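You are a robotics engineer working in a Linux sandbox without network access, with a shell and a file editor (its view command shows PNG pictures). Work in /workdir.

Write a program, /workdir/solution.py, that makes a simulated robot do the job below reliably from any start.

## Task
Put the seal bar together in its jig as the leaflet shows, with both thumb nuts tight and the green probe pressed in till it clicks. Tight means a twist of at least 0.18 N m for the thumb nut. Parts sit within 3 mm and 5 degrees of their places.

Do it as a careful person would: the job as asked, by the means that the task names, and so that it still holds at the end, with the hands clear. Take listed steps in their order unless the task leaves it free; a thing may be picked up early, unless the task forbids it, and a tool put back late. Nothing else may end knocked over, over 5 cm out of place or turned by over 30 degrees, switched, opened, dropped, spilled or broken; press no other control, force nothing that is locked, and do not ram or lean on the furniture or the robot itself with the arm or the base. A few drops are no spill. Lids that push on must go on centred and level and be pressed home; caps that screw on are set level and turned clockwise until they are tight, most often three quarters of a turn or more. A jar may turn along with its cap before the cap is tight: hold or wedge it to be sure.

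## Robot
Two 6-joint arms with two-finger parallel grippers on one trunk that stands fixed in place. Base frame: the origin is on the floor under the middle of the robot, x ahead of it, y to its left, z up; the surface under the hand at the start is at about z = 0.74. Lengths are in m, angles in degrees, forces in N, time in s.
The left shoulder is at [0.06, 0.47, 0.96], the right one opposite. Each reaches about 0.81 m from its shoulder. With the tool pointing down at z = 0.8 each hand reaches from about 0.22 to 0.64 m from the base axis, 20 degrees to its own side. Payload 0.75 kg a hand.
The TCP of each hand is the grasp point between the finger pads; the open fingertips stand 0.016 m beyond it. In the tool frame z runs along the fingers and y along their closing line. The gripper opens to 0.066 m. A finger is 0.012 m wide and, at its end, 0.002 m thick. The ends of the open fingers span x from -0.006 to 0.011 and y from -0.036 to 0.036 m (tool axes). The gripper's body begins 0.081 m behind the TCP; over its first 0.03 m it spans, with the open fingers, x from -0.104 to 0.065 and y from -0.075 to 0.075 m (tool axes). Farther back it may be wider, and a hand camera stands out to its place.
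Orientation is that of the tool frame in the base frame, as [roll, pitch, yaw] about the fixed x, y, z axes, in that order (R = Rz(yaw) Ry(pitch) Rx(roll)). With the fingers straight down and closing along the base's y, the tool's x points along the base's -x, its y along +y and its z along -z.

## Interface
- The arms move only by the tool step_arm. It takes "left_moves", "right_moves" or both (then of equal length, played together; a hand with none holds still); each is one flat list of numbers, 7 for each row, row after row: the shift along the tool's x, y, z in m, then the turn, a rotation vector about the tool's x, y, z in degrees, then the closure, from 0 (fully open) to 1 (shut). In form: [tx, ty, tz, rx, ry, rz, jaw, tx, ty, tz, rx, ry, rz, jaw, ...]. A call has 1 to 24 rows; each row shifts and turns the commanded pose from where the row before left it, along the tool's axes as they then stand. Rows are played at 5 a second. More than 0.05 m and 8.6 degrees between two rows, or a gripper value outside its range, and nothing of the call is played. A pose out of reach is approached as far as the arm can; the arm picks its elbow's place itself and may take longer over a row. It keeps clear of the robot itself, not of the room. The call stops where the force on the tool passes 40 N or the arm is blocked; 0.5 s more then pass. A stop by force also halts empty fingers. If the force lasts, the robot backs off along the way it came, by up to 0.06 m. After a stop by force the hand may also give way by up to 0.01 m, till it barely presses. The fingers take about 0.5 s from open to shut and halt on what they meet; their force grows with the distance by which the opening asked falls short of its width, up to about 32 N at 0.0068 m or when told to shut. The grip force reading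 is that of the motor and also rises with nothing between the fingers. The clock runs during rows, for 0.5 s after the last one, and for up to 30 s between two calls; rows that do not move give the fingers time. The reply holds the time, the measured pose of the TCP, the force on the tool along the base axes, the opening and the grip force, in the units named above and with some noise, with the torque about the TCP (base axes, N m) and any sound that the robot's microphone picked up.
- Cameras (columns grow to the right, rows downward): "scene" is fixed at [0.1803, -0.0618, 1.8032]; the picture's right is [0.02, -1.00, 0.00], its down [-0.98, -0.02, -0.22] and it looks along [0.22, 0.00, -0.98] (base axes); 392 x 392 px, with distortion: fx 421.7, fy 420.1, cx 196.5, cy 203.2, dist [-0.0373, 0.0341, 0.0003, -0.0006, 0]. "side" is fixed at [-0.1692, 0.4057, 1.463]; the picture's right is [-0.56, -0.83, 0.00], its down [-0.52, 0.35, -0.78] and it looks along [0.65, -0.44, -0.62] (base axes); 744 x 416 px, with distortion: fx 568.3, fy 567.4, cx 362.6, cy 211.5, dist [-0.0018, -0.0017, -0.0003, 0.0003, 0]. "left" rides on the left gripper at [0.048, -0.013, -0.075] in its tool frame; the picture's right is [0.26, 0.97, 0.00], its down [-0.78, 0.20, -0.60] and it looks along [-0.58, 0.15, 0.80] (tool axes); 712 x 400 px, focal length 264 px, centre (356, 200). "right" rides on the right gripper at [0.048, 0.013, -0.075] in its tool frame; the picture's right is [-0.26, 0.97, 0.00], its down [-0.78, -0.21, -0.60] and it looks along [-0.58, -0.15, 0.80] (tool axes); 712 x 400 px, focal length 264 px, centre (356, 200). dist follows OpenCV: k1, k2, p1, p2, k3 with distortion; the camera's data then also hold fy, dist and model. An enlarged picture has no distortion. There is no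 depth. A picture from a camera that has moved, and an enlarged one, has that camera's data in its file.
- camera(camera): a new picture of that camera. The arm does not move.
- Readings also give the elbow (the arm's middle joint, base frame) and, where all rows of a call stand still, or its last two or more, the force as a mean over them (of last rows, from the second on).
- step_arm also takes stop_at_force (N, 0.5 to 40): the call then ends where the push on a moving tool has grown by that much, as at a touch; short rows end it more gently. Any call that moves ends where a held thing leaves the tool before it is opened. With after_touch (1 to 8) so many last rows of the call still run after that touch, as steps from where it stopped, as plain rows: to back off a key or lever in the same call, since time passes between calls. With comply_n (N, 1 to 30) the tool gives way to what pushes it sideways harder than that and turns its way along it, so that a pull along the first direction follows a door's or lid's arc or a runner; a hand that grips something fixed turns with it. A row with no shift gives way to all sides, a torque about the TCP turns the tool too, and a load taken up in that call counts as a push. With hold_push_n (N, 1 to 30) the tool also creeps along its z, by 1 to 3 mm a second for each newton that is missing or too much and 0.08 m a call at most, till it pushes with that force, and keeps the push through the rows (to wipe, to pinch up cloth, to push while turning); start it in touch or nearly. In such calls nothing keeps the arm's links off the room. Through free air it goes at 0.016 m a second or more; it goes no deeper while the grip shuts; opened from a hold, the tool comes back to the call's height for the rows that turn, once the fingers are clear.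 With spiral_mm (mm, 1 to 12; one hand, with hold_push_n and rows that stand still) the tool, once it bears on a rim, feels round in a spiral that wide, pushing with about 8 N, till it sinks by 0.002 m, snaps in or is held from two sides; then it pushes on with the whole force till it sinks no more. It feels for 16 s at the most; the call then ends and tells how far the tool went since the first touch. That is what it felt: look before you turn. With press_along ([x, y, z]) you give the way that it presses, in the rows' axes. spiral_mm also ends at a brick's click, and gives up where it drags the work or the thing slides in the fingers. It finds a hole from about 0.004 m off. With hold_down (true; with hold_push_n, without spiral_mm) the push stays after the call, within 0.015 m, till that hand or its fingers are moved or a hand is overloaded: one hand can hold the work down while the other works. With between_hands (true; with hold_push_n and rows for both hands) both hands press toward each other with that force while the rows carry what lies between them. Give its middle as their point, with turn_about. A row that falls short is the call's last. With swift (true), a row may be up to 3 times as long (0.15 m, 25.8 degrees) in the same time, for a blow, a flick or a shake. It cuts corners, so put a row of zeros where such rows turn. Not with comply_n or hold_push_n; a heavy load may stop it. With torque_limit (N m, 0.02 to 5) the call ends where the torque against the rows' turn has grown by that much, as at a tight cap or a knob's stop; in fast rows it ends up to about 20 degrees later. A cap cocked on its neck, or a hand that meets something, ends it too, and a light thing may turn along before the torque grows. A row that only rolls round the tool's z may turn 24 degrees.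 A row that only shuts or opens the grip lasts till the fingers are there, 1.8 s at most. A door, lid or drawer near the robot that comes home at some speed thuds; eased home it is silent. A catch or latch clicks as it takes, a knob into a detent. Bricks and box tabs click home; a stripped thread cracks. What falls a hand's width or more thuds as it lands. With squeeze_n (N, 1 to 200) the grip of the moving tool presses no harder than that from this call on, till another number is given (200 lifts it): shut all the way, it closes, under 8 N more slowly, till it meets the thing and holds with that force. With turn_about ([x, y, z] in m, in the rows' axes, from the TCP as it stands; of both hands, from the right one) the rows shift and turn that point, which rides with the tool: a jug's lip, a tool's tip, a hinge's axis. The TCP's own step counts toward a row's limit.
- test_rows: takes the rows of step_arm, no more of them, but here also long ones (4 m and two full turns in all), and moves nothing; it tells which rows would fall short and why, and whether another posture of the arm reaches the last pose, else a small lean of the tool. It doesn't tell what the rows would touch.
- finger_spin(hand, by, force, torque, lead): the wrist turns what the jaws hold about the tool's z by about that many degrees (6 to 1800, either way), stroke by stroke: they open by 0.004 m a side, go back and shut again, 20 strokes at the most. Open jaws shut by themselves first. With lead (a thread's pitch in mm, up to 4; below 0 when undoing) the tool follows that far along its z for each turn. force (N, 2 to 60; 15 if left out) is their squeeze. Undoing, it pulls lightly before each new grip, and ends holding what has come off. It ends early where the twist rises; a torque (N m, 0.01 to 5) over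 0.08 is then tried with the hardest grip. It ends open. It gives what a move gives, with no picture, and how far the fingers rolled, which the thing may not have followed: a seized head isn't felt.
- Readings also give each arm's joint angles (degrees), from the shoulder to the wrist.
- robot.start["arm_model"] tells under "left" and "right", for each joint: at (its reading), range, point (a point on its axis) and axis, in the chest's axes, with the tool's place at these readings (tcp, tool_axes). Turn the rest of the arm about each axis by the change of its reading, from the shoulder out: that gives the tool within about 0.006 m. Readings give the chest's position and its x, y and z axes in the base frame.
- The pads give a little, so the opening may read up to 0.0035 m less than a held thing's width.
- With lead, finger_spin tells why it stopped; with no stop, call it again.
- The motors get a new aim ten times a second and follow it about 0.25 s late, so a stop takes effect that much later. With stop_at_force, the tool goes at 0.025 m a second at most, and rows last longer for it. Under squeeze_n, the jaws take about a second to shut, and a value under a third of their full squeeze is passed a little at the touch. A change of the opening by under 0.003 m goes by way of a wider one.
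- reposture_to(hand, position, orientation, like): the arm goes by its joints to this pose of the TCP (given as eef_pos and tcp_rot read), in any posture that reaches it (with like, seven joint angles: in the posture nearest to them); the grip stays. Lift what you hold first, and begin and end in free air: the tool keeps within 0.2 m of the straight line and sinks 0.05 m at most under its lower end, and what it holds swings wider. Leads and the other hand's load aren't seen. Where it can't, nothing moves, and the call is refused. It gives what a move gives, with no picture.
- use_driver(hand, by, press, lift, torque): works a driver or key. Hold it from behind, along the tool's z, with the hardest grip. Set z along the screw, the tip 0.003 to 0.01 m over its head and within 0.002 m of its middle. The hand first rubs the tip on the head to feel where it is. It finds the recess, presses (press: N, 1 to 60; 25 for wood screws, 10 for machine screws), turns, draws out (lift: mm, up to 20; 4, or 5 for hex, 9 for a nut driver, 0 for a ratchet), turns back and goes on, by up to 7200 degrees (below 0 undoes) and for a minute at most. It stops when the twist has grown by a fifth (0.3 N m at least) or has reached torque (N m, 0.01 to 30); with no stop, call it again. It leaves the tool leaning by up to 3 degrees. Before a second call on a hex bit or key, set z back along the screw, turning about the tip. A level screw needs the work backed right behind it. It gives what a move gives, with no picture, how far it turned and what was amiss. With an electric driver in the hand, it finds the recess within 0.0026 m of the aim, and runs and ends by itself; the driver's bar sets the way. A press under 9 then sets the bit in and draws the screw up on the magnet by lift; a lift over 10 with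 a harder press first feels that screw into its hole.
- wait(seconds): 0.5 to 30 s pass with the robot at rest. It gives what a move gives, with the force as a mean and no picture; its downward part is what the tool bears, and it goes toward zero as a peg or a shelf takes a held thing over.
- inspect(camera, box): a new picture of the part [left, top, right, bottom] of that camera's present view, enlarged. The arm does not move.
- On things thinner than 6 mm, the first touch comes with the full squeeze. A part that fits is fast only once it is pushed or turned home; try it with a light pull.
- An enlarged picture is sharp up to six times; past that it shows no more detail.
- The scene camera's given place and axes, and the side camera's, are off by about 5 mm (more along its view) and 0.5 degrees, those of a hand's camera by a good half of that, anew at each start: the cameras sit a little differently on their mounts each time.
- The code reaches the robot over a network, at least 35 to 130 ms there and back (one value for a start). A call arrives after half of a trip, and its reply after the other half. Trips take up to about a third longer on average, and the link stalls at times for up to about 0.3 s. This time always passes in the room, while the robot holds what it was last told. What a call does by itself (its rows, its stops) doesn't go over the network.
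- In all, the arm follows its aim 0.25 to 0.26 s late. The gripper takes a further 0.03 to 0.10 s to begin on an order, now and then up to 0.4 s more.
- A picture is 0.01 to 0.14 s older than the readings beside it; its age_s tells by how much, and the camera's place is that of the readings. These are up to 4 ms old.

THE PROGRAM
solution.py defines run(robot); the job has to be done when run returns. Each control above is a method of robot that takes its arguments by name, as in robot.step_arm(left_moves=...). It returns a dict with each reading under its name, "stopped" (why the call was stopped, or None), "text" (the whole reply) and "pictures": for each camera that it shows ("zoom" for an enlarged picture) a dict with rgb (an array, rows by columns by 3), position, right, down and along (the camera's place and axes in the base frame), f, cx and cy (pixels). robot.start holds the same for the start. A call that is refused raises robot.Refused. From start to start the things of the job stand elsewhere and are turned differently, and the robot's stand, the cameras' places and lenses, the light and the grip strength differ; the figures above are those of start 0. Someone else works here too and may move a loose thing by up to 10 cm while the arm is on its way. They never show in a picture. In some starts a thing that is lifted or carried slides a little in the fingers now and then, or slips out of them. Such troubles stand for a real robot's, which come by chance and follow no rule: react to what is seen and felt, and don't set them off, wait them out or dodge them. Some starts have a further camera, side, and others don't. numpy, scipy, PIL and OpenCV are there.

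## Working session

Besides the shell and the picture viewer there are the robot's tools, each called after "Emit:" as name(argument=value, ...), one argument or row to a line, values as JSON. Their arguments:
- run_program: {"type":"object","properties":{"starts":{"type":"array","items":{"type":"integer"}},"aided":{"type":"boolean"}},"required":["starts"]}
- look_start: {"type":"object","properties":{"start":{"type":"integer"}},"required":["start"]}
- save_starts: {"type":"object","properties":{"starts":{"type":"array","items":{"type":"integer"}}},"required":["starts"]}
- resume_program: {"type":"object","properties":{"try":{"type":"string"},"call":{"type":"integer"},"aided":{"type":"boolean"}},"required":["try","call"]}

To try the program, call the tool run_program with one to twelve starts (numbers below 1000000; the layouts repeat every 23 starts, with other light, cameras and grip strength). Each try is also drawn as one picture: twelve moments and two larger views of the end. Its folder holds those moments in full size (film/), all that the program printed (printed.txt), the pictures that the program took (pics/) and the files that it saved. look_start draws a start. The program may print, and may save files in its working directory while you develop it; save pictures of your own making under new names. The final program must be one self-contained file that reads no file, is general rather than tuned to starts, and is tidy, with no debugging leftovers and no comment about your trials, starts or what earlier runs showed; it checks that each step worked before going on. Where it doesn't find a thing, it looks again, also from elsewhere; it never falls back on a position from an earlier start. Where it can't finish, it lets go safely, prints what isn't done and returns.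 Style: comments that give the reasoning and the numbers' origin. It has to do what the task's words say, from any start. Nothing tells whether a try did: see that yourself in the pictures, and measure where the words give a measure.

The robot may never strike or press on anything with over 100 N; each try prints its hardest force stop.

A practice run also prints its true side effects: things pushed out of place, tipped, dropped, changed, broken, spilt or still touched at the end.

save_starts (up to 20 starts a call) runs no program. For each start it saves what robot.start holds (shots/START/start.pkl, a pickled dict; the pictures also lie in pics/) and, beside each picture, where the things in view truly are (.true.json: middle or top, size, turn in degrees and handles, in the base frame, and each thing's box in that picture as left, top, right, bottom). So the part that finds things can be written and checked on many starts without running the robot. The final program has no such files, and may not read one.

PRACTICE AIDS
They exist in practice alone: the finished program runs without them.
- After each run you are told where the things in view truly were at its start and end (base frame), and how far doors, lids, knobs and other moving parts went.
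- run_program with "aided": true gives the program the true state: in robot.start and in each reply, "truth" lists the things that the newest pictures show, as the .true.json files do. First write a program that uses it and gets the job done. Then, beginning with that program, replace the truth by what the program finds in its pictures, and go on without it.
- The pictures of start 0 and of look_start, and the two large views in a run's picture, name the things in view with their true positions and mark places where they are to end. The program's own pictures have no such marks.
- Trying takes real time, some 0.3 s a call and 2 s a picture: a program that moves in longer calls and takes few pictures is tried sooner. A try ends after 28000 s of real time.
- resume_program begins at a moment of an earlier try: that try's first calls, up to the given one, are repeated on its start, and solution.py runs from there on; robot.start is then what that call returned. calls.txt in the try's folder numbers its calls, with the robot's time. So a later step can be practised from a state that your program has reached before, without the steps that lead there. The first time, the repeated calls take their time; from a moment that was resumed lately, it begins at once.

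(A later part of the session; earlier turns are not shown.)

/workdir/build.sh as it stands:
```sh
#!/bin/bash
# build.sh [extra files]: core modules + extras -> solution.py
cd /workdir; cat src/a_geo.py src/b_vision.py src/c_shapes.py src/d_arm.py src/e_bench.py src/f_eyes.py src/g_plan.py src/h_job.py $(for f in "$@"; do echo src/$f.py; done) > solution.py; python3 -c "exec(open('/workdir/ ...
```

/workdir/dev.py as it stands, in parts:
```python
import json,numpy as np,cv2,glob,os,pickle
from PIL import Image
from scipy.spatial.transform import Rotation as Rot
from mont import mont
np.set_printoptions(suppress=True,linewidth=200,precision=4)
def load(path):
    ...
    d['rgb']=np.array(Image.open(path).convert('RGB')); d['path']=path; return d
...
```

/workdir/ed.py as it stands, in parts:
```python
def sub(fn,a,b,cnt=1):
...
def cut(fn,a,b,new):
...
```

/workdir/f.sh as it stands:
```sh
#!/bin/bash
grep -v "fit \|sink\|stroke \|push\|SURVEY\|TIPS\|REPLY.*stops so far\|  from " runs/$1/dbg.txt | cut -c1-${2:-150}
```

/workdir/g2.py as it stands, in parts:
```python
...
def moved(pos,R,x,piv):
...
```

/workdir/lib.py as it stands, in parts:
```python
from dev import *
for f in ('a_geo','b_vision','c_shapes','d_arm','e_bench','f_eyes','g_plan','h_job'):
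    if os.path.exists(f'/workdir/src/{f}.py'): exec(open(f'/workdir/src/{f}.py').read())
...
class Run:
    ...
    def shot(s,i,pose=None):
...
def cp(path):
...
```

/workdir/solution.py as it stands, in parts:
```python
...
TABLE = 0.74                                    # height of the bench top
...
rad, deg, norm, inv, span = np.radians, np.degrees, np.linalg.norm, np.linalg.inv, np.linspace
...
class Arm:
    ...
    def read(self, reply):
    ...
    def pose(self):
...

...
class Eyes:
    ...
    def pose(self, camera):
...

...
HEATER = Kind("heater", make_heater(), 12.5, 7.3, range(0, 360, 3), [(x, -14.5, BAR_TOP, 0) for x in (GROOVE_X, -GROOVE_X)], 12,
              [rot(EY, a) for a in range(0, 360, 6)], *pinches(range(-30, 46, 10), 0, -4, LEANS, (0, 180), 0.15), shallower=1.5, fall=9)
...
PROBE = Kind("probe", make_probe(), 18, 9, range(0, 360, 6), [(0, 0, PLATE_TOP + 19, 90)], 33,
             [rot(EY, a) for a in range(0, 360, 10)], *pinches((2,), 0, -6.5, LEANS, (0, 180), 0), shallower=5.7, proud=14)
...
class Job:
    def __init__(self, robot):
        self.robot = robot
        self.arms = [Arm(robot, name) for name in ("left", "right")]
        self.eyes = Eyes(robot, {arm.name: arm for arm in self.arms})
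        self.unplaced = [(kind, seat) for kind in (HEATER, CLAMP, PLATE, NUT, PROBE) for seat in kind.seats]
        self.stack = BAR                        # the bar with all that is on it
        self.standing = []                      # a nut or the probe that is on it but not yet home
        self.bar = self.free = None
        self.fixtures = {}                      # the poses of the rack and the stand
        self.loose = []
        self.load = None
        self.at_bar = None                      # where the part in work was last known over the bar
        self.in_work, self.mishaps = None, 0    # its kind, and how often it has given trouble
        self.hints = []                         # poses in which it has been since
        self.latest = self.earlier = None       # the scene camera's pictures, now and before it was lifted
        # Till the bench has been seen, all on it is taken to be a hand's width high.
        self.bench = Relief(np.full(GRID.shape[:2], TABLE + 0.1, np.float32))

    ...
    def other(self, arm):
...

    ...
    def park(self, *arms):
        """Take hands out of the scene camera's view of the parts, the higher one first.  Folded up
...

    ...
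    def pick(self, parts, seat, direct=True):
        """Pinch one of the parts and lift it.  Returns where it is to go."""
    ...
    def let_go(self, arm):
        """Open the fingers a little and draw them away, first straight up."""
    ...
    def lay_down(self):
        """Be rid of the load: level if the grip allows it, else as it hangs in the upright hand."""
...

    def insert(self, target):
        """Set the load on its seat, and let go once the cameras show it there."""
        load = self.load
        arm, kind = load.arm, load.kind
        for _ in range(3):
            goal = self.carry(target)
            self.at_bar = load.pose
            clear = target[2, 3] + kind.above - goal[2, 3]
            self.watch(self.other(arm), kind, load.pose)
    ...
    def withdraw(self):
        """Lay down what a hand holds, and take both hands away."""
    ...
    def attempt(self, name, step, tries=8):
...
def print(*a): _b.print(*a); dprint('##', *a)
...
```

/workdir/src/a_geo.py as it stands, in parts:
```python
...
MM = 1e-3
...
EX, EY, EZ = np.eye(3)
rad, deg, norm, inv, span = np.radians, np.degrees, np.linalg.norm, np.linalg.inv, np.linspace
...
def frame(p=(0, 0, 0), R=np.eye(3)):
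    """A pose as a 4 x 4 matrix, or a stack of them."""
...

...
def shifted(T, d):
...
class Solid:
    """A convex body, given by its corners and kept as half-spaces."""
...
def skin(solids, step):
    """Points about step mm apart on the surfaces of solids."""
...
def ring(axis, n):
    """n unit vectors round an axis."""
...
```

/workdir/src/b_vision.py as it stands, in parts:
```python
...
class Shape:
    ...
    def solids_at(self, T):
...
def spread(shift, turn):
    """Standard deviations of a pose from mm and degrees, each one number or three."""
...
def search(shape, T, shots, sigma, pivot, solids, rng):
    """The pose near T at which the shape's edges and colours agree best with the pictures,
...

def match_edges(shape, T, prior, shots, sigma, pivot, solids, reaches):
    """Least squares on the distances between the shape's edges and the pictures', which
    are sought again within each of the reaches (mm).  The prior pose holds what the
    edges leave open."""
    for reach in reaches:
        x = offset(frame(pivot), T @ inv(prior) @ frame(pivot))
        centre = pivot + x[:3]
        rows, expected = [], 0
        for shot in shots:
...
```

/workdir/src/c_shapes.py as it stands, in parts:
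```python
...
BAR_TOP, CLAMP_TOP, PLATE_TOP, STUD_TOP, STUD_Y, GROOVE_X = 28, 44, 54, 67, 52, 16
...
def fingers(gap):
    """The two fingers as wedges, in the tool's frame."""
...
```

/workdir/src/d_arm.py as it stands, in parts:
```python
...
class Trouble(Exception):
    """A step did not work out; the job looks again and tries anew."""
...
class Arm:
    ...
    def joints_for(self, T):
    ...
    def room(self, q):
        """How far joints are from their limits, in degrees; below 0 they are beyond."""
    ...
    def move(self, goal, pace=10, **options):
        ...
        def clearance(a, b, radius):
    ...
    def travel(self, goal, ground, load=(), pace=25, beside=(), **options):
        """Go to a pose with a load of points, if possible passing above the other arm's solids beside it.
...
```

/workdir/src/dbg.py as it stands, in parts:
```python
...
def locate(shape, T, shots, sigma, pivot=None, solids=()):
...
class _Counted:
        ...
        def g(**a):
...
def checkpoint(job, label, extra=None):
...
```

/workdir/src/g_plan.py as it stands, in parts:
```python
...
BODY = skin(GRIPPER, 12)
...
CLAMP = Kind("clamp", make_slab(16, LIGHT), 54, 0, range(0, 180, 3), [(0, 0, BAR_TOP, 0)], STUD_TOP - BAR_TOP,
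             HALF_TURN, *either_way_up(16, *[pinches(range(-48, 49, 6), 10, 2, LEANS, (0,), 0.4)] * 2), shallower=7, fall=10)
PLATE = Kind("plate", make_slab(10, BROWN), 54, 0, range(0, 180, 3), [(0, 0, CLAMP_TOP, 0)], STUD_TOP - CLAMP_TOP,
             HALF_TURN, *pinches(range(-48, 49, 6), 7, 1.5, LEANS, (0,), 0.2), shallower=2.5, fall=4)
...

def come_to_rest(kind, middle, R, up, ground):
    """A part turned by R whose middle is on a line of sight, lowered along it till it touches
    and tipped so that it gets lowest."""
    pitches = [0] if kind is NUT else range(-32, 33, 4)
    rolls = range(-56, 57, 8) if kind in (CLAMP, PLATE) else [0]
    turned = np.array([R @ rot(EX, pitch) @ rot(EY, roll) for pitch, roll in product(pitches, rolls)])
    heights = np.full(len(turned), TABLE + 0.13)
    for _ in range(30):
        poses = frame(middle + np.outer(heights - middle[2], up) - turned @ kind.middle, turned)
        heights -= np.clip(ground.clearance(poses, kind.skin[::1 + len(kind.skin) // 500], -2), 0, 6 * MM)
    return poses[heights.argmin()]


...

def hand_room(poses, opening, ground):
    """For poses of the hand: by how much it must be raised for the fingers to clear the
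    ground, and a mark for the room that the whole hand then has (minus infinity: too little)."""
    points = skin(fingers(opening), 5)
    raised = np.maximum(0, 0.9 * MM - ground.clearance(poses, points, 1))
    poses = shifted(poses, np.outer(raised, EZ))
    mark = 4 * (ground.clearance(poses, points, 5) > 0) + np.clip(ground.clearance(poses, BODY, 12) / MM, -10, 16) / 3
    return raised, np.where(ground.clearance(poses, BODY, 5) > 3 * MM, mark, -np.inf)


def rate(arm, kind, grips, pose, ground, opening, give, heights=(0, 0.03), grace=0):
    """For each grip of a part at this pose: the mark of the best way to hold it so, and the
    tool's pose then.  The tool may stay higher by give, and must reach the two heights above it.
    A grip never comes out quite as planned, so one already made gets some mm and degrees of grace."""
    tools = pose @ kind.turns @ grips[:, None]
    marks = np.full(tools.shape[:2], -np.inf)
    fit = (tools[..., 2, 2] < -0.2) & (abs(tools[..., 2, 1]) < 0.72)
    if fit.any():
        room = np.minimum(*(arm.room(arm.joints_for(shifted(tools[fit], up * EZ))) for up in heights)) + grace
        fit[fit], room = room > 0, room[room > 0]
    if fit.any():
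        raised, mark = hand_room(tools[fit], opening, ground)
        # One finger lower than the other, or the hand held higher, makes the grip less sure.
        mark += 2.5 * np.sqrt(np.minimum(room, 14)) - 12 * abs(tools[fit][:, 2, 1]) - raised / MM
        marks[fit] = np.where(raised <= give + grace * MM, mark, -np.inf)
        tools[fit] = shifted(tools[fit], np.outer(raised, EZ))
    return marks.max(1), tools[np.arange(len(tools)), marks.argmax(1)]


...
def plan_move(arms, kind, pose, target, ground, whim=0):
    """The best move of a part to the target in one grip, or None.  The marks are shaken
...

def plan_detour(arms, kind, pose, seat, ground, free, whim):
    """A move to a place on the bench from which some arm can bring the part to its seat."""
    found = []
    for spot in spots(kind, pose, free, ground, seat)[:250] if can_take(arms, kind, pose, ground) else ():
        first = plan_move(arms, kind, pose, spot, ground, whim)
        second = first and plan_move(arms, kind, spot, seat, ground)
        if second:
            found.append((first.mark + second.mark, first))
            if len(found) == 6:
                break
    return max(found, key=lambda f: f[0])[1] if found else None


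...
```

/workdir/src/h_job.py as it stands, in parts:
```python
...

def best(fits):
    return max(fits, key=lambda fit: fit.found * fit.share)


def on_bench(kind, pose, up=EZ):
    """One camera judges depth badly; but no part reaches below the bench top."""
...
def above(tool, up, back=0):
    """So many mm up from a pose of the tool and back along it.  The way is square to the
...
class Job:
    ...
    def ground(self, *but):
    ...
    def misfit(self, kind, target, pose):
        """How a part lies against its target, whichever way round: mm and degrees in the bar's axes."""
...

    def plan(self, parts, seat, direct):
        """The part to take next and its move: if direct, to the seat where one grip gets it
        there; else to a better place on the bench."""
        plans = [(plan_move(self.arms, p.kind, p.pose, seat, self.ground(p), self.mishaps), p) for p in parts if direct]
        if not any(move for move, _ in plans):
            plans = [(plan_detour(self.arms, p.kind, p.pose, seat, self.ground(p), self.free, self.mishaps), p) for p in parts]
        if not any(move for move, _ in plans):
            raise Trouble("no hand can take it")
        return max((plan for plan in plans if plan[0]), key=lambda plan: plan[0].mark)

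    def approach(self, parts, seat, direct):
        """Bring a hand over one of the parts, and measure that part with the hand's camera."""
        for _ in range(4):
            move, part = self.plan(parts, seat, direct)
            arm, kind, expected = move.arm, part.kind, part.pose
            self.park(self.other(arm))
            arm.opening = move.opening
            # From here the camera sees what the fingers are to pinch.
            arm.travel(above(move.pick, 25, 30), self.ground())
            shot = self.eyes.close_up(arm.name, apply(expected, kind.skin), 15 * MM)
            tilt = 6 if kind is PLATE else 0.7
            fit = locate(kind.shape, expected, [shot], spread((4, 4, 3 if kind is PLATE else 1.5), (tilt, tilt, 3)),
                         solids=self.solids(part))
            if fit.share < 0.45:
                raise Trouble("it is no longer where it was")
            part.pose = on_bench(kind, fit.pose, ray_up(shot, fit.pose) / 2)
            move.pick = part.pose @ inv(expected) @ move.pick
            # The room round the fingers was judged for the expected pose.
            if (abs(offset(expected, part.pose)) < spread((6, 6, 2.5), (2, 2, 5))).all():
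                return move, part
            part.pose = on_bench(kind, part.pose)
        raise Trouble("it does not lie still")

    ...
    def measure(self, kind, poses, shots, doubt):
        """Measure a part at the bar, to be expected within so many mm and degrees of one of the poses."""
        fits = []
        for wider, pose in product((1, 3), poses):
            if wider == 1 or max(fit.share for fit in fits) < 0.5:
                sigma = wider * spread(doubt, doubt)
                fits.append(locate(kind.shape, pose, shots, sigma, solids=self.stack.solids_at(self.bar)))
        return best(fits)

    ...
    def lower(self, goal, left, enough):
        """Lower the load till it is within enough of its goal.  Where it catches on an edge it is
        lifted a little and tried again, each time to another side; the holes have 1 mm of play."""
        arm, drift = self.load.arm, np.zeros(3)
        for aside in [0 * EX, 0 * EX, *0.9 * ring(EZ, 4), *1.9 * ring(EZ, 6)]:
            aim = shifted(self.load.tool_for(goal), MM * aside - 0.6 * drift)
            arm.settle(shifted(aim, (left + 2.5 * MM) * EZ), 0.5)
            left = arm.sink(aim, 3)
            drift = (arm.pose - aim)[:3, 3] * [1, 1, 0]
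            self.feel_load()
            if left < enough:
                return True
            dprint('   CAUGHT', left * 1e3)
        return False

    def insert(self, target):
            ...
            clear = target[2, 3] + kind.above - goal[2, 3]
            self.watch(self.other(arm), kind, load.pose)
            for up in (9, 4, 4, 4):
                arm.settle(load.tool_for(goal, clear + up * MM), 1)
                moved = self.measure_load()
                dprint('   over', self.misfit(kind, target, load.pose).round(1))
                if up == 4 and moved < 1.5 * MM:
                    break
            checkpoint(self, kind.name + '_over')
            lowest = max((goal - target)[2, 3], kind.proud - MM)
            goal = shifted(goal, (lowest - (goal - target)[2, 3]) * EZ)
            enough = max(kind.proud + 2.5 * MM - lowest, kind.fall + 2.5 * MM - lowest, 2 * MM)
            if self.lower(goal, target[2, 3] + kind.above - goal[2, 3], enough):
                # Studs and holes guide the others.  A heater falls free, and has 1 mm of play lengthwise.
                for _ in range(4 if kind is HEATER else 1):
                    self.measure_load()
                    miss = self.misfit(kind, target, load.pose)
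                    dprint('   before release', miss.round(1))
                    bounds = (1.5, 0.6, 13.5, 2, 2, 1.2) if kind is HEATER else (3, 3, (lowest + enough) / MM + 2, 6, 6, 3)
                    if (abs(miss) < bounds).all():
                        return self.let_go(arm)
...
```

```bash
cd /workdir; grep "^MOVE" runs/02[4-9]_start*/dbg.txt | awk '$5=="direct" && $4<16 {print substr($1,6,12),$2,$3,$4}' | sort -k2,2 -k4,4n | tr '\n' ';'; echo; grep -h "^MOVE" runs/02[4-9]_start*/dbg.txt | awk '{n[$2]++} END{for(k in n) print k,n[k]}'; cat ed.py; cat k2.py | head -40
```

```text
029_start22/ clamp right 6;024_start8/d clamp left 8;024_start1/d clamp left 13;029_start22/ heater left 10;024_start5/d heater left 14;025_start38/ nut right 14;024_start8/d plate left 12;029_start58/ plate right 14;024_start7/d probe right 10;
heater 61
nut 49
plate 31
probe 31
clamp 45
def sub(fn,a,b,cnt=1):
    fn='/workdir/src/'+fn+'.py'; s=open(fn).read(); assert a in s,(fn,a); open(fn,'w').write(s.replace(a,b,cnt))
def cut(fn,a,b,new):
    fn='/workdir/src/'+fn+'.py'; s=open(fn).read(); i=s.index(a); j=s.index(b,i+1) if b else len(s); open(fn,'w').write(s[:i]+new+s[j:])
from lib import *
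import sys,time
class FakeArm(Arm):
    def __init__(s,name): s.name=name; s.side=1 if name=='right' else -1; s.errors=np.zeros(15)
arms=[FakeArm('left'),FakeArm('right')]
K={x.name:x for x in(HEATER,CLAMP,PLATE,NUT,PROBE)}
def layout(k):
    log,_=pickle.load(open(f'runs/{"011" if k<10 else "012"}_start{k}/log.pkl','rb')); bar=log[4]['fits'][0]['T']
    loose,rack=pickle.load(open(f'v/lay{k}.pkl','rb'))
    base=Relief(np.full(GRID.shape[:2],TABLE,np.float32)).plus([DECK,box((bar[0,3]*1e3+135,900),(bar[1,3]*1e3-210,bar[1,3]*1e3+210),(700,1010))])
    return bar,[(K[n],T) for n,T in loose],rack,base
sol=lambda L:[s for kind,T in L for s in kind.shape.solids_at(T)]
if __name__=='__main__':
  for k in map(int,sys.argv[1:]):
    bar,loose,rack,base=layout(k); print('==',k,bar[:2,3].round(3))
    full=BAR
    for kind in (HEATER,CLAMP,PLATE,NUT):
        for s in kind.seats: full=full.plus(kind.shape,s)
    for item in loose:
        kind,T=item; out=f'{kind.name} rel {((T-bar)[:3,3]*1e3).round()} yaw {heading(T[:3,1]):.0f} tilt {deg(np.arccos(T[2,2])):.0f}'
        for stack in (BAR,full):
            g=base.plus(stack.solids_at(bar)+RACK.solids_at(rack)+sol([l for l in loose if l is not item]))
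            for a in arms:
                m=[rate(a,kind,kind.grips,T,g,min(WIDEST,kind.width+sp*MM),kind.shallower)[0] for sp in (12,6)]
                out+=f' | {a.name[0]} '+'/'.join(str(np.isfinite(x).sum()) for x in m)
        print('  ',out)
```

```bash
cd /workdir; cat > e30.py <<'E'
from ed import *
# 1 alias
sub('g_plan','''def come_to_rest(''','''def locate_part(kind, pose, shots, sigma, solids):
    """Like locate.  A slab taken to lie one hole farther on still shows two thirds of its
    edges, so a middling fit is tried against its neighbours."""
    fits = [locate(kind.shape, pose, shots, sigma, solids=solids)]
    if kind in (CLAMP, PLATE) and fits[0].share < 0.75:
        fits += [locate(kind.shape, fits[0].pose @ frame(y * MM * EY), shots, sigma, solids=solids) for y in (-STUD_Y, STUD_Y)]
    return best(fits)


def come_to_rest(''')
sub('h_job','''def best(fits):
    return max(fits, key=lambda fit: fit.found * fit.share)


''','')
sub('b_vision','''def match_edges(''','''def best(fits):
    return max(fits, key=lambda fit: fit.found * fit.share)


def match_edges(''')
sub('h_job','''            arm.travel(above(move.pick, 25, 30), self.ground())
''','''            hovers = [above(move.pick, 25, back) for back in (30, 15, 0)]
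            arm.travel(max(hovers, key=lambda pose: min(0, arm.room(arm.joints_for(pose)))), self.ground())
''')
sub('h_job','''            fit = locate(kind.shape, expected, [shot], spread((4, 4, 3 if kind is PLATE else 1.5), (tilt, tilt, 3)),
                         solids=self.solids(part))
            if fit.share < 0.45:
''','''            sigma = spread((4, 4, 3 if kind is PLATE else 1.5), (tilt, tilt, 3))
            fit = locate_part(kind, expected, [shot], sigma, self.solids(part))
            # The two cameras agree to 7 mm on a part that no one has moved.
            if fit.share < 0.45 or norm((fit.pose - expected)[:2, 3]) > 12 * MM:
''')
sub('h_job','''                fits.append(locate(kind.shape, pose, shots, sigma, solids=self.stack.solids_at(self.bar)))''',
'''                fits.append(locate_part(kind, pose, shots, sigma, self.stack.solids_at(self.bar)))''')
# 4 body raise
cut('g_plan','def hand_room','def rate(','''def hand_room(poses, opening, ground):
    """For poses of the hand: by how much it must be raised to clear the ground, and a mark
    for the room that it then has."""
    points = skin(fingers(opening), 5)
    lacking = 0.9 * MM - ground.clearance(poses, points, 1), 3 * MM - ground.clearance(poses, BODY, 5)
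    raised = np.maximum(0, np.maximum(*lacking))
    poses = shifted(poses, np.outer(raised, EZ))
    return raised, 4 * (ground.clearance(poses, points, 5) > 0) + np.clip(ground.clearance(poses, BODY, 12) / MM, -10, 16) / 3


''')
# 5 detour
sub('g_plan','''def plan_detour(arms, kind, pose, seat, ground, free, whim):
    """A move to a place on the bench from which some arm can bring the part to its seat."""''','''def plan_detour(arms, kind, pose, seat, ground, free, whim, least):
    """A move to a place on the bench from which some arm can bring the part to its seat, by
    a move whose mark is above the least."""''')
sub('g_plan','''        if second:
''','''        if second and second.mark > least:
''')
cut('h_job','    def plan(self','    def approach(','''    def plan(self, parts, seat, direct):
        """The part to take next and its move: if direct, to the seat where one grip gets it there;
        else to a better place on the bench.  That is also worth while where the grip would be poor
        (a good one has a mark of 30): pinched near its end, the heavy clamp droops and jams."""
        plans = [(plan_move(self.arms, p.kind, p.pose, seat, self.ground(p), self.mishaps), p) for p in parts if direct]
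        mark = max((move.mark for move, _ in plans if move), default=-np.inf)
        if mark < 15:
            detours = [(plan_detour(self.arms, p.kind, p.pose, seat, self.ground(p), self.free, self.mishaps, mark + 12), p)
                       for p in parts]
            plans = detours if any(move for move, _ in detours) else plans
        if not any(move for move, _ in plans):
            raise Trouble("no hand can take it")
        return max((plan for plan in plans if plan[0]), key=lambda plan: plan[0].mark)

''')
# 6 tilt
sub('h_job','''            checkpoint(self, kind.name + '_over')
''','''            checkpoint(self, kind.name + '_over')
            # With 1.1 mm of play in holes 16 mm deep, the clamp wedges at 4 degrees.
            if kind is CLAMP and abs(self.misfit(kind, target, load.pose)[3:5]).max() > 3:
                raise Trouble("it does not hang level")
''')
# 8 leads
sub('h_job','''        arm, drift = self.load.arm, np.zeros(3)
        for aside in [0 * EX, 0 * EX, *0.9 * ring(EZ, 4), *1.9 * ring(EZ, 6)]:
''','''        arm, drift = self.load.arm, np.zeros(3)
        leads = arm.sag, arm.slack
        for aside in [0 * EX, 0 * EX, *0.9 * ring(EZ, 4), *1.9 * ring(EZ, 6)]:
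            # A stud that holds the load back must not be taken for lag in the joints.
            arm.sag, arm.slack = leads
''')
E
python3 e30.py; grep -n "def insert" -A40 src/h_job.py | tail -12; grep -n "def withdraw" -A18 src/h_job.py
```

```text
464-                    if (abs(miss) < bounds).all():
465-                        return self.let_go(arm)
466-                    if kind is HEATER:
467-                        arm.settle(load.tool_for(goal, (load.pose - goal)[2, 3] + MM), 0.5)
468-            arm.move(shifted(arm.pose, (target[2, 3] + kind.above + 12 * MM - load.pose[2, 3]) * EZ), 5)
469-            self.park(self.other(arm))
470-            self.look_at_load()
471-        raise Trouble("it does not go on")
472-
473-    def on_seat(self, kind, target, pose):
474-        """Only its height tells that a part is off its stud, for sideways one view may err by 3 mm."""
475-        bounds = (2, 5, 4.5, 4, 4, 1.8) if kind is HEATER else (4.5, 4.5, kind.proud / 2 / MM + 3.5, 4, 4, 3)
632:    def withdraw(self):
633-        """Lay down what a hand holds, and take both hands away."""
634-        load = self.load
635-        if load and load.arm.gap > load.kind.width - 4.5 * MM:
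636-            if self.at_bar is not None:
637-                top = (self.bar @ self.unplaced[0][1])[2, 3] + load.kind.above + 12 * MM
638-                load.arm.move(shifted(load.arm.pose, max(0, top - load.pose[2, 3]) * EZ), 5)
639-                self.at_bar = None
640-            self.park(self.other(load.arm))
641-            self.lay_down()
642-        self.load = None
643-        for arm in self.arms:
644-            if arm.pose[2, 3] < TABLE + 0.14:
645-                self.let_go(arm)
646-        self.park(*self.arms)
647-
648-    def attempt(self, name, step, tries=8):
649-        self.in_work, self.hints, self.earlier = None, [], None
650-        for self.mishaps in range(tries):
```

```bash
cd /workdir; cat > e31.py <<'E'
from ed import *
cut('h_job','    def withdraw(self','    def attempt(','''    def withdraw(self):
        """Lay down what a hand holds, and take both hands away."""
        load = self.load
        if load and load.arm.gap > load.kind.width - 4.5 * MM:
            if self.at_bar is None or self.lift_off():
                self.park(self.other(load.arm))
                self.lay_down()
        self.load = None
        for arm in self.arms:
            if arm.pose[2, 3] < TABLE + 0.14:
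                self.let_go(arm)
        self.park(*self.arms)

''')
sub('h_job','''            arm.move(shifted(arm.pose, (target[2, 3] + kind.above + 12 * MM - load.pose[2, 3]) * EZ), 5)
            self.park(self.other(arm))
''','''            if not self.lift_off():
                return
            self.park(self.other(arm))
''')
sub('h_job','''    def insert(self, target):''','''    def lift_off(self):
        """Draw the load up off the bar, and return whether it came.  One that has wedged on the
        studs is let go there, for it is the hand that holds it cocked."""
        load = self.load
        top = (self.bar @ self.unplaced[0][1])[2, 3] + load.kind.above + 12 * MM
        try:
            load.arm.move(shifted(load.arm.pose, max(0, top - load.pose[2, 3]) * EZ), 5)
        except Trouble:
            self.let_go(load.arm)
            return False
        self.at_bar = None
        return True

    def insert(self, target):''')
E
python3 e31.py; ./build.sh dbg; python3 -c "import ast;ast.parse(open('solution.py').read())"
cat > q4.py <<'E'
from lib import *
import time
np.set_printoptions(suppress=True,precision=3,linewidth=200)
for name,kind in (('029_start52/cp_trouble_240',CLAMP),('029_start22/cp_left5',CLAMP),('024_start8/cp_left5',CLAMP),('024_start1/cp_left5',CLAMP),('024_start8/cp_left4',PLATE),('029_start58/cp_left4',PLATE),('029_start22/cp_left7',HEATER),('024_start7/cp_left1',PROBE)):
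    j=cp(name); j.mishaps=0; j.standing=getattr(j,'standing',[])
    parts=[p for p in j.loose if p.kind is kind]; seat=j.bar@j.unplaced[0][1]
    t=time.time()
    try:
        m,p=j.plan(parts,seat,True)
        print(name,m.arm.name,round(m.mark),'direct' if m.target is seat else m.target[:3,3],inv(p.pose)@m.pick[:,3],round(time.time()-t,1))
    except Exception as e: print(name,repr(e))
E
python3 q4.py
```

```text
029_start52/cp_trouble_240 left 27 direct [ 0.    -0.     0.024  1.   ] 0.5
029_start22/cp_left5 left 37 [0.43 0.08 0.74] [ 0.    -0.     0.018  1.   ] 5.0
024_start8/cp_left5 right 37 [ 0.43 -0.04  0.74] [ 0.    -0.001  0.018  1.   ] 3.6
024_start1/cp_left5 left 13 direct [-0.     0.03   0.017  1.   ] 27.1
024_start8/cp_left4 right 34 [ 0.43 -0.04  0.74] [ 0.    -0.013  0.018  1.   ] 3.7
029_start58/cp_left4 right 34 [0.37 0.11 0.74] [ 0.    -0.007  0.018  1.   ] 4.6
029_start22/cp_left7 left 37 [0.4   0.02  0.747] [-0.     0.003  0.013  1.   ] 41.8
024_start7/cp_left1 Trouble('no hand can take it')
```

```bash
cd /workdir; cat > q5.py <<'E'
from lib import *
np.set_printoptions(suppress=True,precision=2,linewidth=200)
j=cp('024_start7/cp_left1'); print([(p.kind.name,p.pose[:3,3]) for p in j.loose], j.bar[:3,3])
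for d in sorted(glob.glob('runs/029_start*')+glob.glob('runs/025_start*')):
    r=Run(d[5:]); seen=set()
    for i,l in enumerate(r.log):
        for f in l['fits']:
            if f['name'] in('CLAMP','PLATE') and f['share']<.75 and f['group'][0]==i and (len(f['group'])>1 or d.endswith('50') and i in(133,134,135)) and i not in seen:
                seen.add(i); kind=globals()[f['name']]
                shots=[r.shot(k,[g for g in r.log[k]['fits'] if g['name']==f['name'] and g['group']==f['group']][0]['pose']) for k in f['group']]
                sol=[Solid(*c) for c in f['solids']]
                fits=[locate(kind.shape,f['T']@frame(y*MM*EY),shots,f['sigma'],solids=sol) for y in(0,-52,52)]
                print(d[5:],i,f['name'],len(shots),[(x.found,round(x.share,2)) for x in fits],'ALIAS' if best(fits) is not fits[0] else '')
E
timeout 560 python3 q5.py
```

```text
[('probe', array([ 0.58, -0.05,  0.75]))] [ 0.51 -0.03  0.74]
025_start29 143 PLATE 2 [(226, 0.66), (109, 0.42), (172, 0.47)] 
025_start29 146 PLATE 2 [(239, 0.71), (106, 0.42), (169, 0.46)] 
025_start30 241 CLAMP 3 [(309, 0.71), (155, 0.38), (249, 0.62)] 
025_start37 153 PLATE 2 [(335, 0.74), (234, 0.52), (124, 0.38)] 
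025_start37 155 PLATE 3 [(589, 0.73), (337, 0.51), (344, 0.54)] 
025_start39 157 PLATE 2 [(199, 0.68), (147, 0.51), (68, 0.44)] 
025_start39 160 PLATE 2 [(322, 0.75), (176, 0.46), (199, 0.57)] 
025_start40 160 PLATE 3 [(321, 0.67), (145, 0.32), (192, 0.47)] 
029_start20 171 CLAMP 3 [(351, 0.7), (254, 0.69), (192, 0.54)] 
029_start20 174 CLAMP 3 [(458, 0.75), (281, 0.58), (313, 0.65)] 
029_start49 153 CLAMP 2 [(441, 0.66), (256, 0.53), (255, 0.42)] 
029_start49 165 CLAMP 3 [(269, 0.69), (201, 0.43), (136, 0.39)] 
029_start50 133 PLATE 1 [(95, 0.55), (116, 1.0), (45, 0.37)] ALIAS
029_start50 134 PLATE 1 [(101, 0.59), (119, 1.0), (53, 0.4)] ALIAS
029_start50 135 PLATE 1 [(106, 0.65), (146, 1.0), (53, 0.48)] ALIAS
029_start50 139 PLATE 2 [(142, 0.42), (231, 0.87), (94, 0.28)] ALIAS
029_start50 142 PLATE 2 [(146, 0.42), (243, 0.91), (91, 0.28)] ALIAS
029_start50 145 PLATE 2 [(146, 0.46), (292, 0.88), (98, 0.33)] ALIAS
029_start50 148 PLATE 3 [(329, 0.55), (558, 0.91), (196, 0.39)] ALIAS
029_start52 133 CLAMP 2 [(408, 0.74), (236, 0.46), (245, 0.59)] 
029_start55 152 PLATE 3 [(355, 0.67), (168, 0.38), (225, 0.53)] 
029_start55 155 PLATE 3 [(464, 0.73), (285, 0.48), (278, 0.54)] 
029_start58 184 PLATE 3 [(359, 0.74), (223, 0.48), (255, 0.48)] 
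029_start61 136 PLATE 2 [(296, 0.75), (236, 0.57), (118, 0.47)] 
```

```bash
cd /workdir
cp -r src bak/src_030
```

```text
(no output)
```

Emit:
run_program(
  starts=[45,75,24,28,31,32,33,34,42,53],
  aided=false,
)

```text
start 45: the simulator could not run this start; take another

start 75: the simulator could not run this start; take another

start 24: the simulator could not run this start; take another

start 28: the simulator could not run this start; take another

start 31: the simulator could not run this start; take another

start 32: the simulator could not run this start; take another

start 33: the simulator could not run this start; take another

start 34: the simulator could not run this start; take another

start 42: the simulator could not run this start; take another

start 53: the simulator could not run this start; take another
```

```bash
cd /workdir; df -h . /tmp | cat; free -m; ls -d runs/03* 2>/dev/null; du -sh runs; ls -la solution.py; python3 -c "import solution; print('imports')"
```

```text
Filesystem      Size  Used Avail Use% Mounted on
/dev/vda        252G  6.2G   75G   8% /
/dev/vda        252G  6.2G   75G   8% /
               total        used        free      shared  buff/cache   available
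Mem:            3984         404        3355          13         493        3579
Swap:              0           0           0
runs/030_start24
runs/030_start28
runs/030_start31
runs/030_start32
runs/030_start33
runs/030_start34
runs/030_start42
runs/030_start45
runs/030_start53
runs/030_start75
4.7G	runs
-rw-r--r-- 1 agent agent 110484 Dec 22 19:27 solution.py
imports
```

```bash
cd /workdir; for d in runs/030_*; do echo $d $(ls $d | wc -l) $(ls $d/pics 2>/dev/null | wc -l); done; ls -la runs/030_start45 | head; tail -3 runs/030_start45/dbg.txt 2>/dev/null | cut -c1-200
```

```text
runs/030_start24 20 510
runs/030_start28 20 662
runs/030_start31 19 472
runs/030_start32 18 440
runs/030_start33 18 422
runs/030_start34 19 478
runs/030_start42 18 456
runs/030_start45 20 674
runs/030_start53 19 606
runs/030_start75 22 504
total 4704
drwxr-xr-x   4 agent agent   4096 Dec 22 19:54 .
drwxr-xr-x 113 agent agent   4096 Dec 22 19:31 ..
drwxr-xr-x   2 agent agent  65536 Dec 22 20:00 .link
-rw-r--r--   1 agent agent 289654 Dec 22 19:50 cp_clamp_over_751.bin
-rw-r--r--   1 agent agent 250750 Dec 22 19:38 cp_heater_over_152.bin
-rw-r--r--   1 agent agent 269897 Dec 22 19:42 cp_heater_over_264.bin
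-rw-r--r--   1 agent agent 273342 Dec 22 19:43 cp_heater_over_338.bin
-rw-r--r--   1 agent agent 278342 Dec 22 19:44 cp_heater_over_417.bin
-rw-r--r--   1 agent agent 283204 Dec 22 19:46 cp_heater_over_537.bin
      from [ 0.5  0.3  0.4  0.  -0.3 -0.1]
   stroke 2.53 0.14 0.0261 [-0.1 -1.2  0.8  0.7  0.5  1.6] False
      from [ 0.2  0.2 -1.6  0.1 -0.1  0.2]
```

```bash
cd /workdir; for d in runs/030_*; do echo "== $d $(grep CHECKPOINT $d/dbg.txt | tail -1) caught $(grep -c CAUGHT $d/dbg.txt)"; grep "^##" $d/dbg.txt | cut -c1-130; done; ls -la --time-style=full-iso runs/030_*/dbg.txt | cut -c30-
```

```text
== runs/030_start24 CHECKPOINT nut_standing 877 clock 1426.9 caught 2
== runs/030_start28 CHECKPOINT nut_standing 916 clock 1147.3 caught 1
## While fitting the heater: it does not go on
== runs/030_start31 CHECKPOINT nut_standing 796 clock 1362.4 caught 1
== runs/030_start32 CHECKPOINT nut_standing 1098 clock 1359.4 caught 50
== runs/030_start33 CHECKPOINT nut_standing 628 clock 1080.2 caught 0
== runs/030_start34 CHECKPOINT nut_standing 712 clock 1256.1 caught 4
## While fitting the nut: it is no longer where it was
== runs/030_start42 CHECKPOINT nut_standing 705 clock 1249.6 caught 1
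== runs/030_start45 CHECKPOINT nut_standing 965 clock 1263.5 caught 1
## While fitting the heater: it does not go on
== runs/030_start53 CHECKPOINT nut_standing 900 clock 1156.4 caught 7
## While fitting the heater: it does not go on
== runs/030_start75 CHECKPOINT probe_standing 856 clock 1584.9 caught 2
1 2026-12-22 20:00:03.987073832 +0000 runs/030_start24/dbg.txt
7 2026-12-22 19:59:53.571663767 +0000 runs/030_start28/dbg.txt
1 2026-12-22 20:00:01.043073707 +0000 runs/030_start31/dbg.txt
6 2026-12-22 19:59:51.881450188 +0000 runs/030_start32/dbg.txt
1 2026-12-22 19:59:54.334071272 +0000 runs/030_start33/dbg.txt
1 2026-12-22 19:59:51.272190702 +0000 runs/030_start34/dbg.txt
7 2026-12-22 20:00:01.356350975 +0000 runs/030_start42/dbg.txt
6 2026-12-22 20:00:02.905581183 +0000 runs/030_start45/dbg.txt
9 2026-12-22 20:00:00.691583829 +0000 runs/030_start53/dbg.txt
3 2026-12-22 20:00:06.384620821 +0000 runs/030_start75/dbg.txt
```

```bash
cd /workdir; ./f.sh 030_start45 150 | head -90
```

```text
CHECKPOINT left7 68 clock 113.2
MOVE heater left 37 [ 0.4    -0.01    0.7473] [ -19.   54.   61.  -15.   65. -102.] [-0.      0.0037  0.0128  1.    ]
   at pick [-0.2 -0.9  1.5 -0.2  0.3  0. ] -0.5
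   gap 0.0116 held [-1.3052 -0.3171 14.4415]
   place mark [18.6459] raised 0.0
MOVE heater right 20 direct [ 47.  49.  78.  33.  37. 112.] [0.     0.0034 0.0125 1.    ]
   at pick [ 0.6  0.9  2.4  0.1  0.1 -0.3] -0.9
   gap 0.0113 held [-10.7741  -0.5184  11.1035]
   place mark [8.2717] raised 4.465885352292864
   over [-0.7  1.  22.8 -0.6 -0.  -0.1]
   over [-1.1  0.3 17.   0.2 -0.  -0.2]
CHECKPOINT heater_over 152 clock 275.5
   before release [-0.3  0.5  6.6  0.5 -0.  -0.1]
SEATED heater [-0.4  1.2  0.1  0.1  0.   0. ] 0.73
CHECKPOINT left6 182 clock 305.1
MOVE heater left 34 [0.4    0.02   0.7473] [-19.  57.  55. -12.  55.  79.] [-0.0027  0.0037  0.0125  1.    ]
   at pick [ 2.8 -0.5  2.2 -0.2 -0.5  0.5] 0.0
   gap 0.0114 held [ 0.9804 -3.3103 14.5994]
   place mark [18.5935] raised 0.0
MOVE heater right 26 direct [ 49.  52.  70.  30.  40. -63.] [ 0.     -0.0066  0.0125  1.    ]
   at pick [ 0.9  0.7  0.9  0.1 -0.2  0.2] -1.0
   gap 0.0112 held [ 1.0333  0.9096 14.6617]
   place mark [10.8569] raised 4.6908115848413034
   over [ 0.4  1.6 20.6 -0.5 -0.  -0.3]
   over [-1.1  1.  16.3 -0.2 -0.   0. ]
CHECKPOINT heater_over 264 clock 458.7
   before release [-0.   1.4  5.9  0.1 -0.  -0. ]
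   before release [ 4.2  3.6 14.7  0.5 -0.   0.1]
   before release [-0.5  1.1 16.  -0.   0.  -0.1]
   before release [ 0.2  1.2 17.2  0.2 -0.   0. ]
   place mark [10.556] raised 5.348564697397751
   over [ 0.7  1.2 21.6 -0.4  0.   0.1]
   over [ 0.7  2.  17.9  0.3 -0.  -0. ]
CHECKPOINT heater_over 338 clock 531.5
   before release [-1.2  0.9  6.  -0.1  0.   0.2]
   before release [-1.1  2.4  8.1  0.1  0.   0.3]
   before release [-0.7  1.5 10.6 -0.1  0.   0.1]
   before release [-0.6  2.1 12.7  0.1  0.   0.4]
   place mark [10.7525] raised 5.188007953082052
   over [ 1.8  0.9 23.7 -0.3 -0.  -0. ]
   over [-0.6  1.3 15.5 -0.1  0.   0.4]
CHECKPOINT heater_over 417 clock 610.2
   before release [-0.3  1.2  5.9  0.   0.   0.1]
   before release [-0.1  1.7 10.  -0.2  0.   0.1]
   before release [ 0.2  1.6 13.3  0.1 -0.   0.1]
   before release [-0.1  0.9 14.3  0.  -0.   0.1]
## While fitting the heater: it does not go on
CHECKPOINT trouble 467 clock 658.0
   place mark [14.7306] raised 0.0
MOVE heater right 21 direct [ 53.  67.  41.   4.  45. -10.] [ 0.     -0.0066  0.0125  1.    ]
   at pick [ 0.1  0.6  1.4 -0.2  0.1 -0. ] 1.2
   gap 0.0117 held [ 1.0718 -0.1484 15.1248]
   place mark [12.0609] raised 3.756194520712852
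   over [ 1.1  1.9 21.4 -0.5 -0.  -0.2]
   over [ 0.1  1.4 16.9  0.2 -0.  -0.1]
CHECKPOINT heater_over 537 clock 756.8
   before release [-0.3  1.2  4.3  0.   0.   0.1]
   before release [ 0.6  1.9  6.5  0.2 -0.   0.5]
   before release [-2.8  0.5  4.8  0.4  0.   0.6]
   before release [ 0.5  1.2  6.6 -0.1 -0.  -0.2]
   place mark [11.901] raised 4.002870913344059
   over [ 1.4  1.3 21.6 -0.4 -0.  -0.4]
   over [-0.2  1.8 15.9 -0.   0.   0.3]
CHECKPOINT heater_over 627 clock 848.4
   before release [-0.1  1.4  5.1 -0.1  0.   0.3]
   before release [ 0.2  2.7 10.2 -0.5 -0.   0.3]
   before release [-0.3  0.4 11.9  0.5  0.  -0.1]
SEATED heater [-0.5  1.2  0.1  0.   0.   0.1] 0.8
CHECKPOINT left5 673 clock 891.0
MOVE clamp left 37 [0.43 0.08 0.74] [-36.  39.  92.   2.  52.  69.] [ 0.    -0.     0.018  1.   ]
   at pick [ 0.4  0.3 -0.1  0.3 -0.1 -0.5] -2.0
   gap 0.054 held [-0.4914 -0.2672 17.9222]
   place mark [18.6415] raised 0.0
MOVE clamp right 22 direct [ 48.  62.  57.  52.  36. -79.] [ 0.     -0.0067  0.017   1.    ]
   at pick [-0.3  0.9  1.7  0.4  0.1 -0.2] -1.0
   gap 0.0538 held [ 8.9087 -0.3691 17.4757]
   place mark [13.0446] raised 0.0
   over [-1.  -0.7 46.8 -0.2 -1.2  0.3]
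   over [ 1.4  0.7 41.8 -0.1 -0.2 -0.1]
CHECKPOINT clamp_over 751 clock 1009.5
   CAUGHT 25.219832265747645
   before release [-1.2 -0.6 12.  -2.5  0.5  0.3]
SEATED clamp [-0.8 -0.3 -0.1 -0.  -0.3  0.1] 0.83
CHECKPOINT left4 795 clock 1054.9
MOVE plate right 28 direct [  29.   45.   97.   81.   41. -127.] [-0.     -0.0099  0.0159  1.    ]
   at pick [ 0.5  0.1  0.   0.   0.1 -0.1] 1.0
   gap 0.0534 held [ 5.2825  0.4588 17.9725]
   place mark [14.512] raised 0.0
   over [-0.8  0.2 33.3 -0.  -0.7  0.6]
   over [-0.5  0.7 29.3  0.   0.5  0.2]
```

```bash
cd /workdir; cat > q6.py <<'E'
import glob,re,sys,numpy as np
rows=[]
for f in sorted(glob.glob('runs/02[4-9]_start*/dbg.txt')+glob.glob('runs/03*_start*/dbg.txt')):
    L=[l for l in open(f).read().split('\n') if l.startswith(('SEATED','   before','MOVE'))]
    for a,b in zip(L,L[1:]):
        if b.startswith('SEATED heater'):
            g=lambda l:np.array(re.search(r'\[(.*?)\]',l).group(1).split(),float)
            rows.append((g(a)[1],g(a)[2],*g(b)[[1,2,3]],a[:9],f[5:16]))
for r in sorted(rows): print(*r,end=' | ')
E
python3 q6.py; echo; ./f.sh 030_start32 120 | grep -v "at pick\|gap\|place" | tail -n +12 | awk '/CAUGHT/{printf "%.1f ",$2;next}{print}' | head -70
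```

```text
-0.6 1.6 -0.9 -0.8 0.0 SEATED he 029_start22 | -0.6 5.7 -0.3 0.5 0.4    before 025_start37 | -0.6 6.7 0.2 -0.1 -0.0    before 024_start5/ | -0.6 7.4 -0.5 -0.2 -0.0    before 029_start58 | -0.6 8.5 -0.6 1.6 -1.3    before 029_start22 | -0.6 8.7 -0.6 -0.3 -0.2    before 029_start52 | -0.6 9.9 -0.6 -0.3 -0.3    before 025_start29 | -0.5 9.4 -0.4 -0.1 -0.1    before 029_start20 | -0.4 1.4 0.7 -0.7 -0.3 SEATED he 030_start75 | -0.4 8.3 0.0 -0.6 -0.1    before 029_start55 | -0.3 3.3 -0.2 -0.8 -0.4    before 030_start32 | -0.3 6.3 0.4 0.6 0.8    before 030_start34 | -0.3 7.2 -0.4 1.4 1.4    before 030_start75 | -0.3 7.5 0.6 -0.4 -0.1    before 029_start21 | -0.3 7.7 -0.7 -0.1 -0.2    before 029_start61 | -0.3 8.1 -0.4 -0.5 -0.1    before 025_start39 | -0.3 8.4 -0.2 -0.2 -0.2    before 029_start49 | -0.3 9.0 -0.5 -0.3 0.5    before 029_start52 | -0.3 10.2 -0.5 -0.2 -0.1    before 024_start8/ | -0.2 5.5 0.2 -0.4 -0.0    before 025_start30 | -0.2 5.6 0.3 1.4 1.2    before 025_start40 | -0.2 7.2 0.9 0.3 0.0    before 030_start28 | -0.2 7.2 1.2 -0.3 -0.2    before 030_start53 | -0.2 8.6 0.1 -0.1 0.2    before 029_start58 | -0.2 9.7 0.4 0.1 0.3    before 025_start38 | -0.2 9.7 0.4 0.3 0.7    before 025_start36 | -0.2 10.3 -0.0 -0.2 0.0    before 025_start38 | -0.1 5.4 -0.4 -0.2 -0.1    before 025_start26 | -0.1 8.5 -1.0 -0.5 -0.2    before 030_start24 | -0.1 10.1 -0.7 -0.4 -0.0    before 030_start42 | -0.1 10.6 0.0 -0.3 -0.0    before 029_start55 | -0.1 11.3 -0.2 -0.6 -0.2    before 030_start42 | -0.1 11.4 -0.2 0.3 0.7    before 024_start7/ | 0.0 5.0 0.1 -0.4 -0.3    before 025_start25 | -0.0 6.0 -0.0 -0.1 0.2    before 029_start48 | -0.0 6.2 -0.0 -0.5 -0.1    before 030_start75 | 0.0 7.7 -0.5 -0.3 -0.0    before 029_start50 | 0.0 8.0 0.2 -0.3 -0.3    before 025_start40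 | -0.0 8.1 -0.2 -0.1 0.2    before 024_start5/ | 0.0 8.8 0.1 -0.1 0.1    before 029_start61 | 0.1 4.6 0.3 -0.2 0.1    before 024_start0/ | 0.1 7.4 0.1 -0.4 -0.1    before 025_start37 | 0.1 7.9 -0.4 -0.7 0.1    before 025_start26 | 0.1 8.2 -0.9 -0.5 -0.1    before 025_start30 | 0.1 8.8 0.3 -0.5 0.3    before 025_start29 | 0.2 5.1 0.2 -0.4 -0.0    before 025_start39 | 0.2 7.6 0.5 0.0 0.2    before 025_start41 | 0.2 8.1 0.1 -0.4 -0.2    before 029_start48 | 0.2 8.4 -0.1 -0.4 -0.0    before 030_start31 | 0.3 1.4 -0.3 -0.1 0.0 SEATED he 025_start40 | 0.3 4.3 0.1 0.6 0.7    before 029_start49 | 0.3 5.3 -0.5 -0.2 -0.2    before 024_start19 | 0.3 8.0 -0.7 0.2 -0.0    before 024_start1/ | 0.3 9.0 0.3 -0.3 -0.0    before 030_start34 | 0.3 10.0 -0.3 -0.3 0.1    before 030_start28 | 0.3 11.4 0.2 -0.4 0.0    before 030_start32 | 0.4 6.7 0.6 -0.4 -0.3    before 025_start25 | 0.4 7.3 0.4 -0.3 -0.3    before 024_start8/ | 0.4 7.7 0.3 -0.3 -0.1    before 024_start0/ | 0.4 8.0 0.3 -0.7 -0.1    before 029_start20 | 0.4 8.6 0.4 -0.4 -0.1    before 029_start50 | 0.4 9.1 0.2 -0.2 -0.2    before 030_start53 | 0.4 10.8 0.3 -0.3 0.3    before 025_start36 | 0.4 11.2 -0.8 -0.5 -0.0    before 030_start24 | 0.4 11.9 1.2 0.1 0.0    before 030_start45 | 0.5 3.2 0.4 -0.1 0.2    before 030_start33 | 0.5 4.6 0.8 3.2 3.2    before 029_start21 | 0.5 6.6 1.2 0.1 0.1    before 030_start45 | 0.5 6.7 0.3 -0.6 -0.3    before 030_start31 | 0.5 7.0 -0.5 -0.5 -0.3    before 024_start1/ | 0.5 8.1 1.1 2.7 -1.9    before 025_start41 | 0.5 10.1 0.0 -0.6 0.2    before 029_start22 | 0.6 3.2 0.5 -0.4 -0.1    before 030_start33 | 0.6 6.5 0.1 -0.1 -0.0    before 024_start19 | 0.6 9.5 1.1 -0.1 0.0    before 024_start7/ | 0.8 3.2 0.3 0.0 0.1 SEATED he 029_start21 | 1.1 2.7 -0.5 -0.6 -0.2 SEATED he 025_start41 | 
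MOVE heater left 24 direct [-12.  52.  71. -42.  57. -77.] [0.     0.0086 0.0119 1.    ]
   over [-0.3  0.7 21.1  0.1 -0.  -0.5]
   over [-2.8  0.2 13.6  0.1  0.  -0.1]
CHECKPOINT heater_over 203 clock 301.9
   before release [-0.8 -0.3  3.3  0.3 -0.  -0. ]
SEATED heater [ 0.6 -0.2 -0.8 -0.4 -0.  -0.6] 0.64
CHECKPOINT left5 227 clock 325.6
MOVE clamp left 27 direct [ -50.   51.   84.   40.   80. -143.] [0.     0.0071 0.0164 1.    ]
   over [-0.7 -0.7 45.7 -0.3 -0.7  0. ]
   over [ 0.5 -0.8 43.2 -0.1 -0.1  0.2]
CHECKPOINT clamp_over 277 clock 400.4
26.2    before release [ 0.2 -0.1  0.2 -0.2  0.4 -0.1]
SEATED clamp [ 0.6 -0.2 -0.4 -0.5 -0.4 -0.3] 0.76
CHECKPOINT left4 322 clock 446.8
MOVE plate right 32 direct [ 52.  29. 123. -66.  34. -68.] [-0.0002  0.0067  0.0186  1.    ]
   over [-0.5 -1.3 32.3 -0.4  0.6  0. ]
   over [ 1.5 -1.1 27.   0.   0.   0. ]
CHECKPOINT plate_over 372 clock 526.7
23.1 9.8 9.8 10.0 9.9 9.6 9.9 10.0 9.9 9.8 9.7 9.7    over [ 0.7 -0.7 31.7  0.1  0.8 -0.4]
   over [ 0.7 -2.4 25.8 -0.1 -0.1  0.1]
CHECKPOINT plate_over 547 clock 719.3
22.6 9.5 9.4 9.4 9.1 9.3 9.2    before release [-0.6 -0.8  0.5  0.8  0.   0.1]
SEATED plate [ 0.3 -0.9 -0.6 -0.2 -0.9 -0.1] 0.76
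CHECKPOINT left3 662 clock 841.4
MOVE nut right 36 direct [ 21.  49.  79.  40.  32. 117.] [-0.0023 -0.0039  0.0202  1.    ]
   over [ 1.6 -1.5 22.8  2.2 -2.1  0. ]
   over [ 0.3 -0.1 20.3  0.1  0.1  0. ]
   over [ 1.5 -2.1 17.3 -0.1  0.2  0. ]
CHECKPOINT nut_over 711 clock 906.7
8.1 8.1 8.0 8.3 8.2 8.3 8.2 8.3 8.2 8.3 8.1 8.3    over [-1.  -2.9 22.8  1.3 -2.   0. ]
   over [-1.2 -1.6 16.   0.2 -0.2 -0. ]
CHECKPOINT nut_over 866 clock 1090.7
7.6 7.8 7.6 7.4 7.8 7.6 7.6 7.5 7.7 7.5 7.5 7.4    over [ 1.7 -1.  23.8  0.6 -2.2  0. ]
   over [ 1.5 -3.6 16.3  0.  -0.3 -0. ]
CHECKPOINT nut_over 1018 clock 1274.8
8.3 8.0 8.0 8.2 8.2 8.2    before release [ 0.   0.9  5.9 -0.2 -1.4  0. ]
SEATED nut [-0.5  0.9  6.1  0.7 -0.7  0. ] 0.82
CHECKPOINT nut_standing 1098 clock 1359.4
STROKE left 120 [[-55.0, 66.0, 35.0, 41.0, 68.0, -80.0], [-34.0, 66.0, 36.0, -39.0, 67.0, 81.0]]
```

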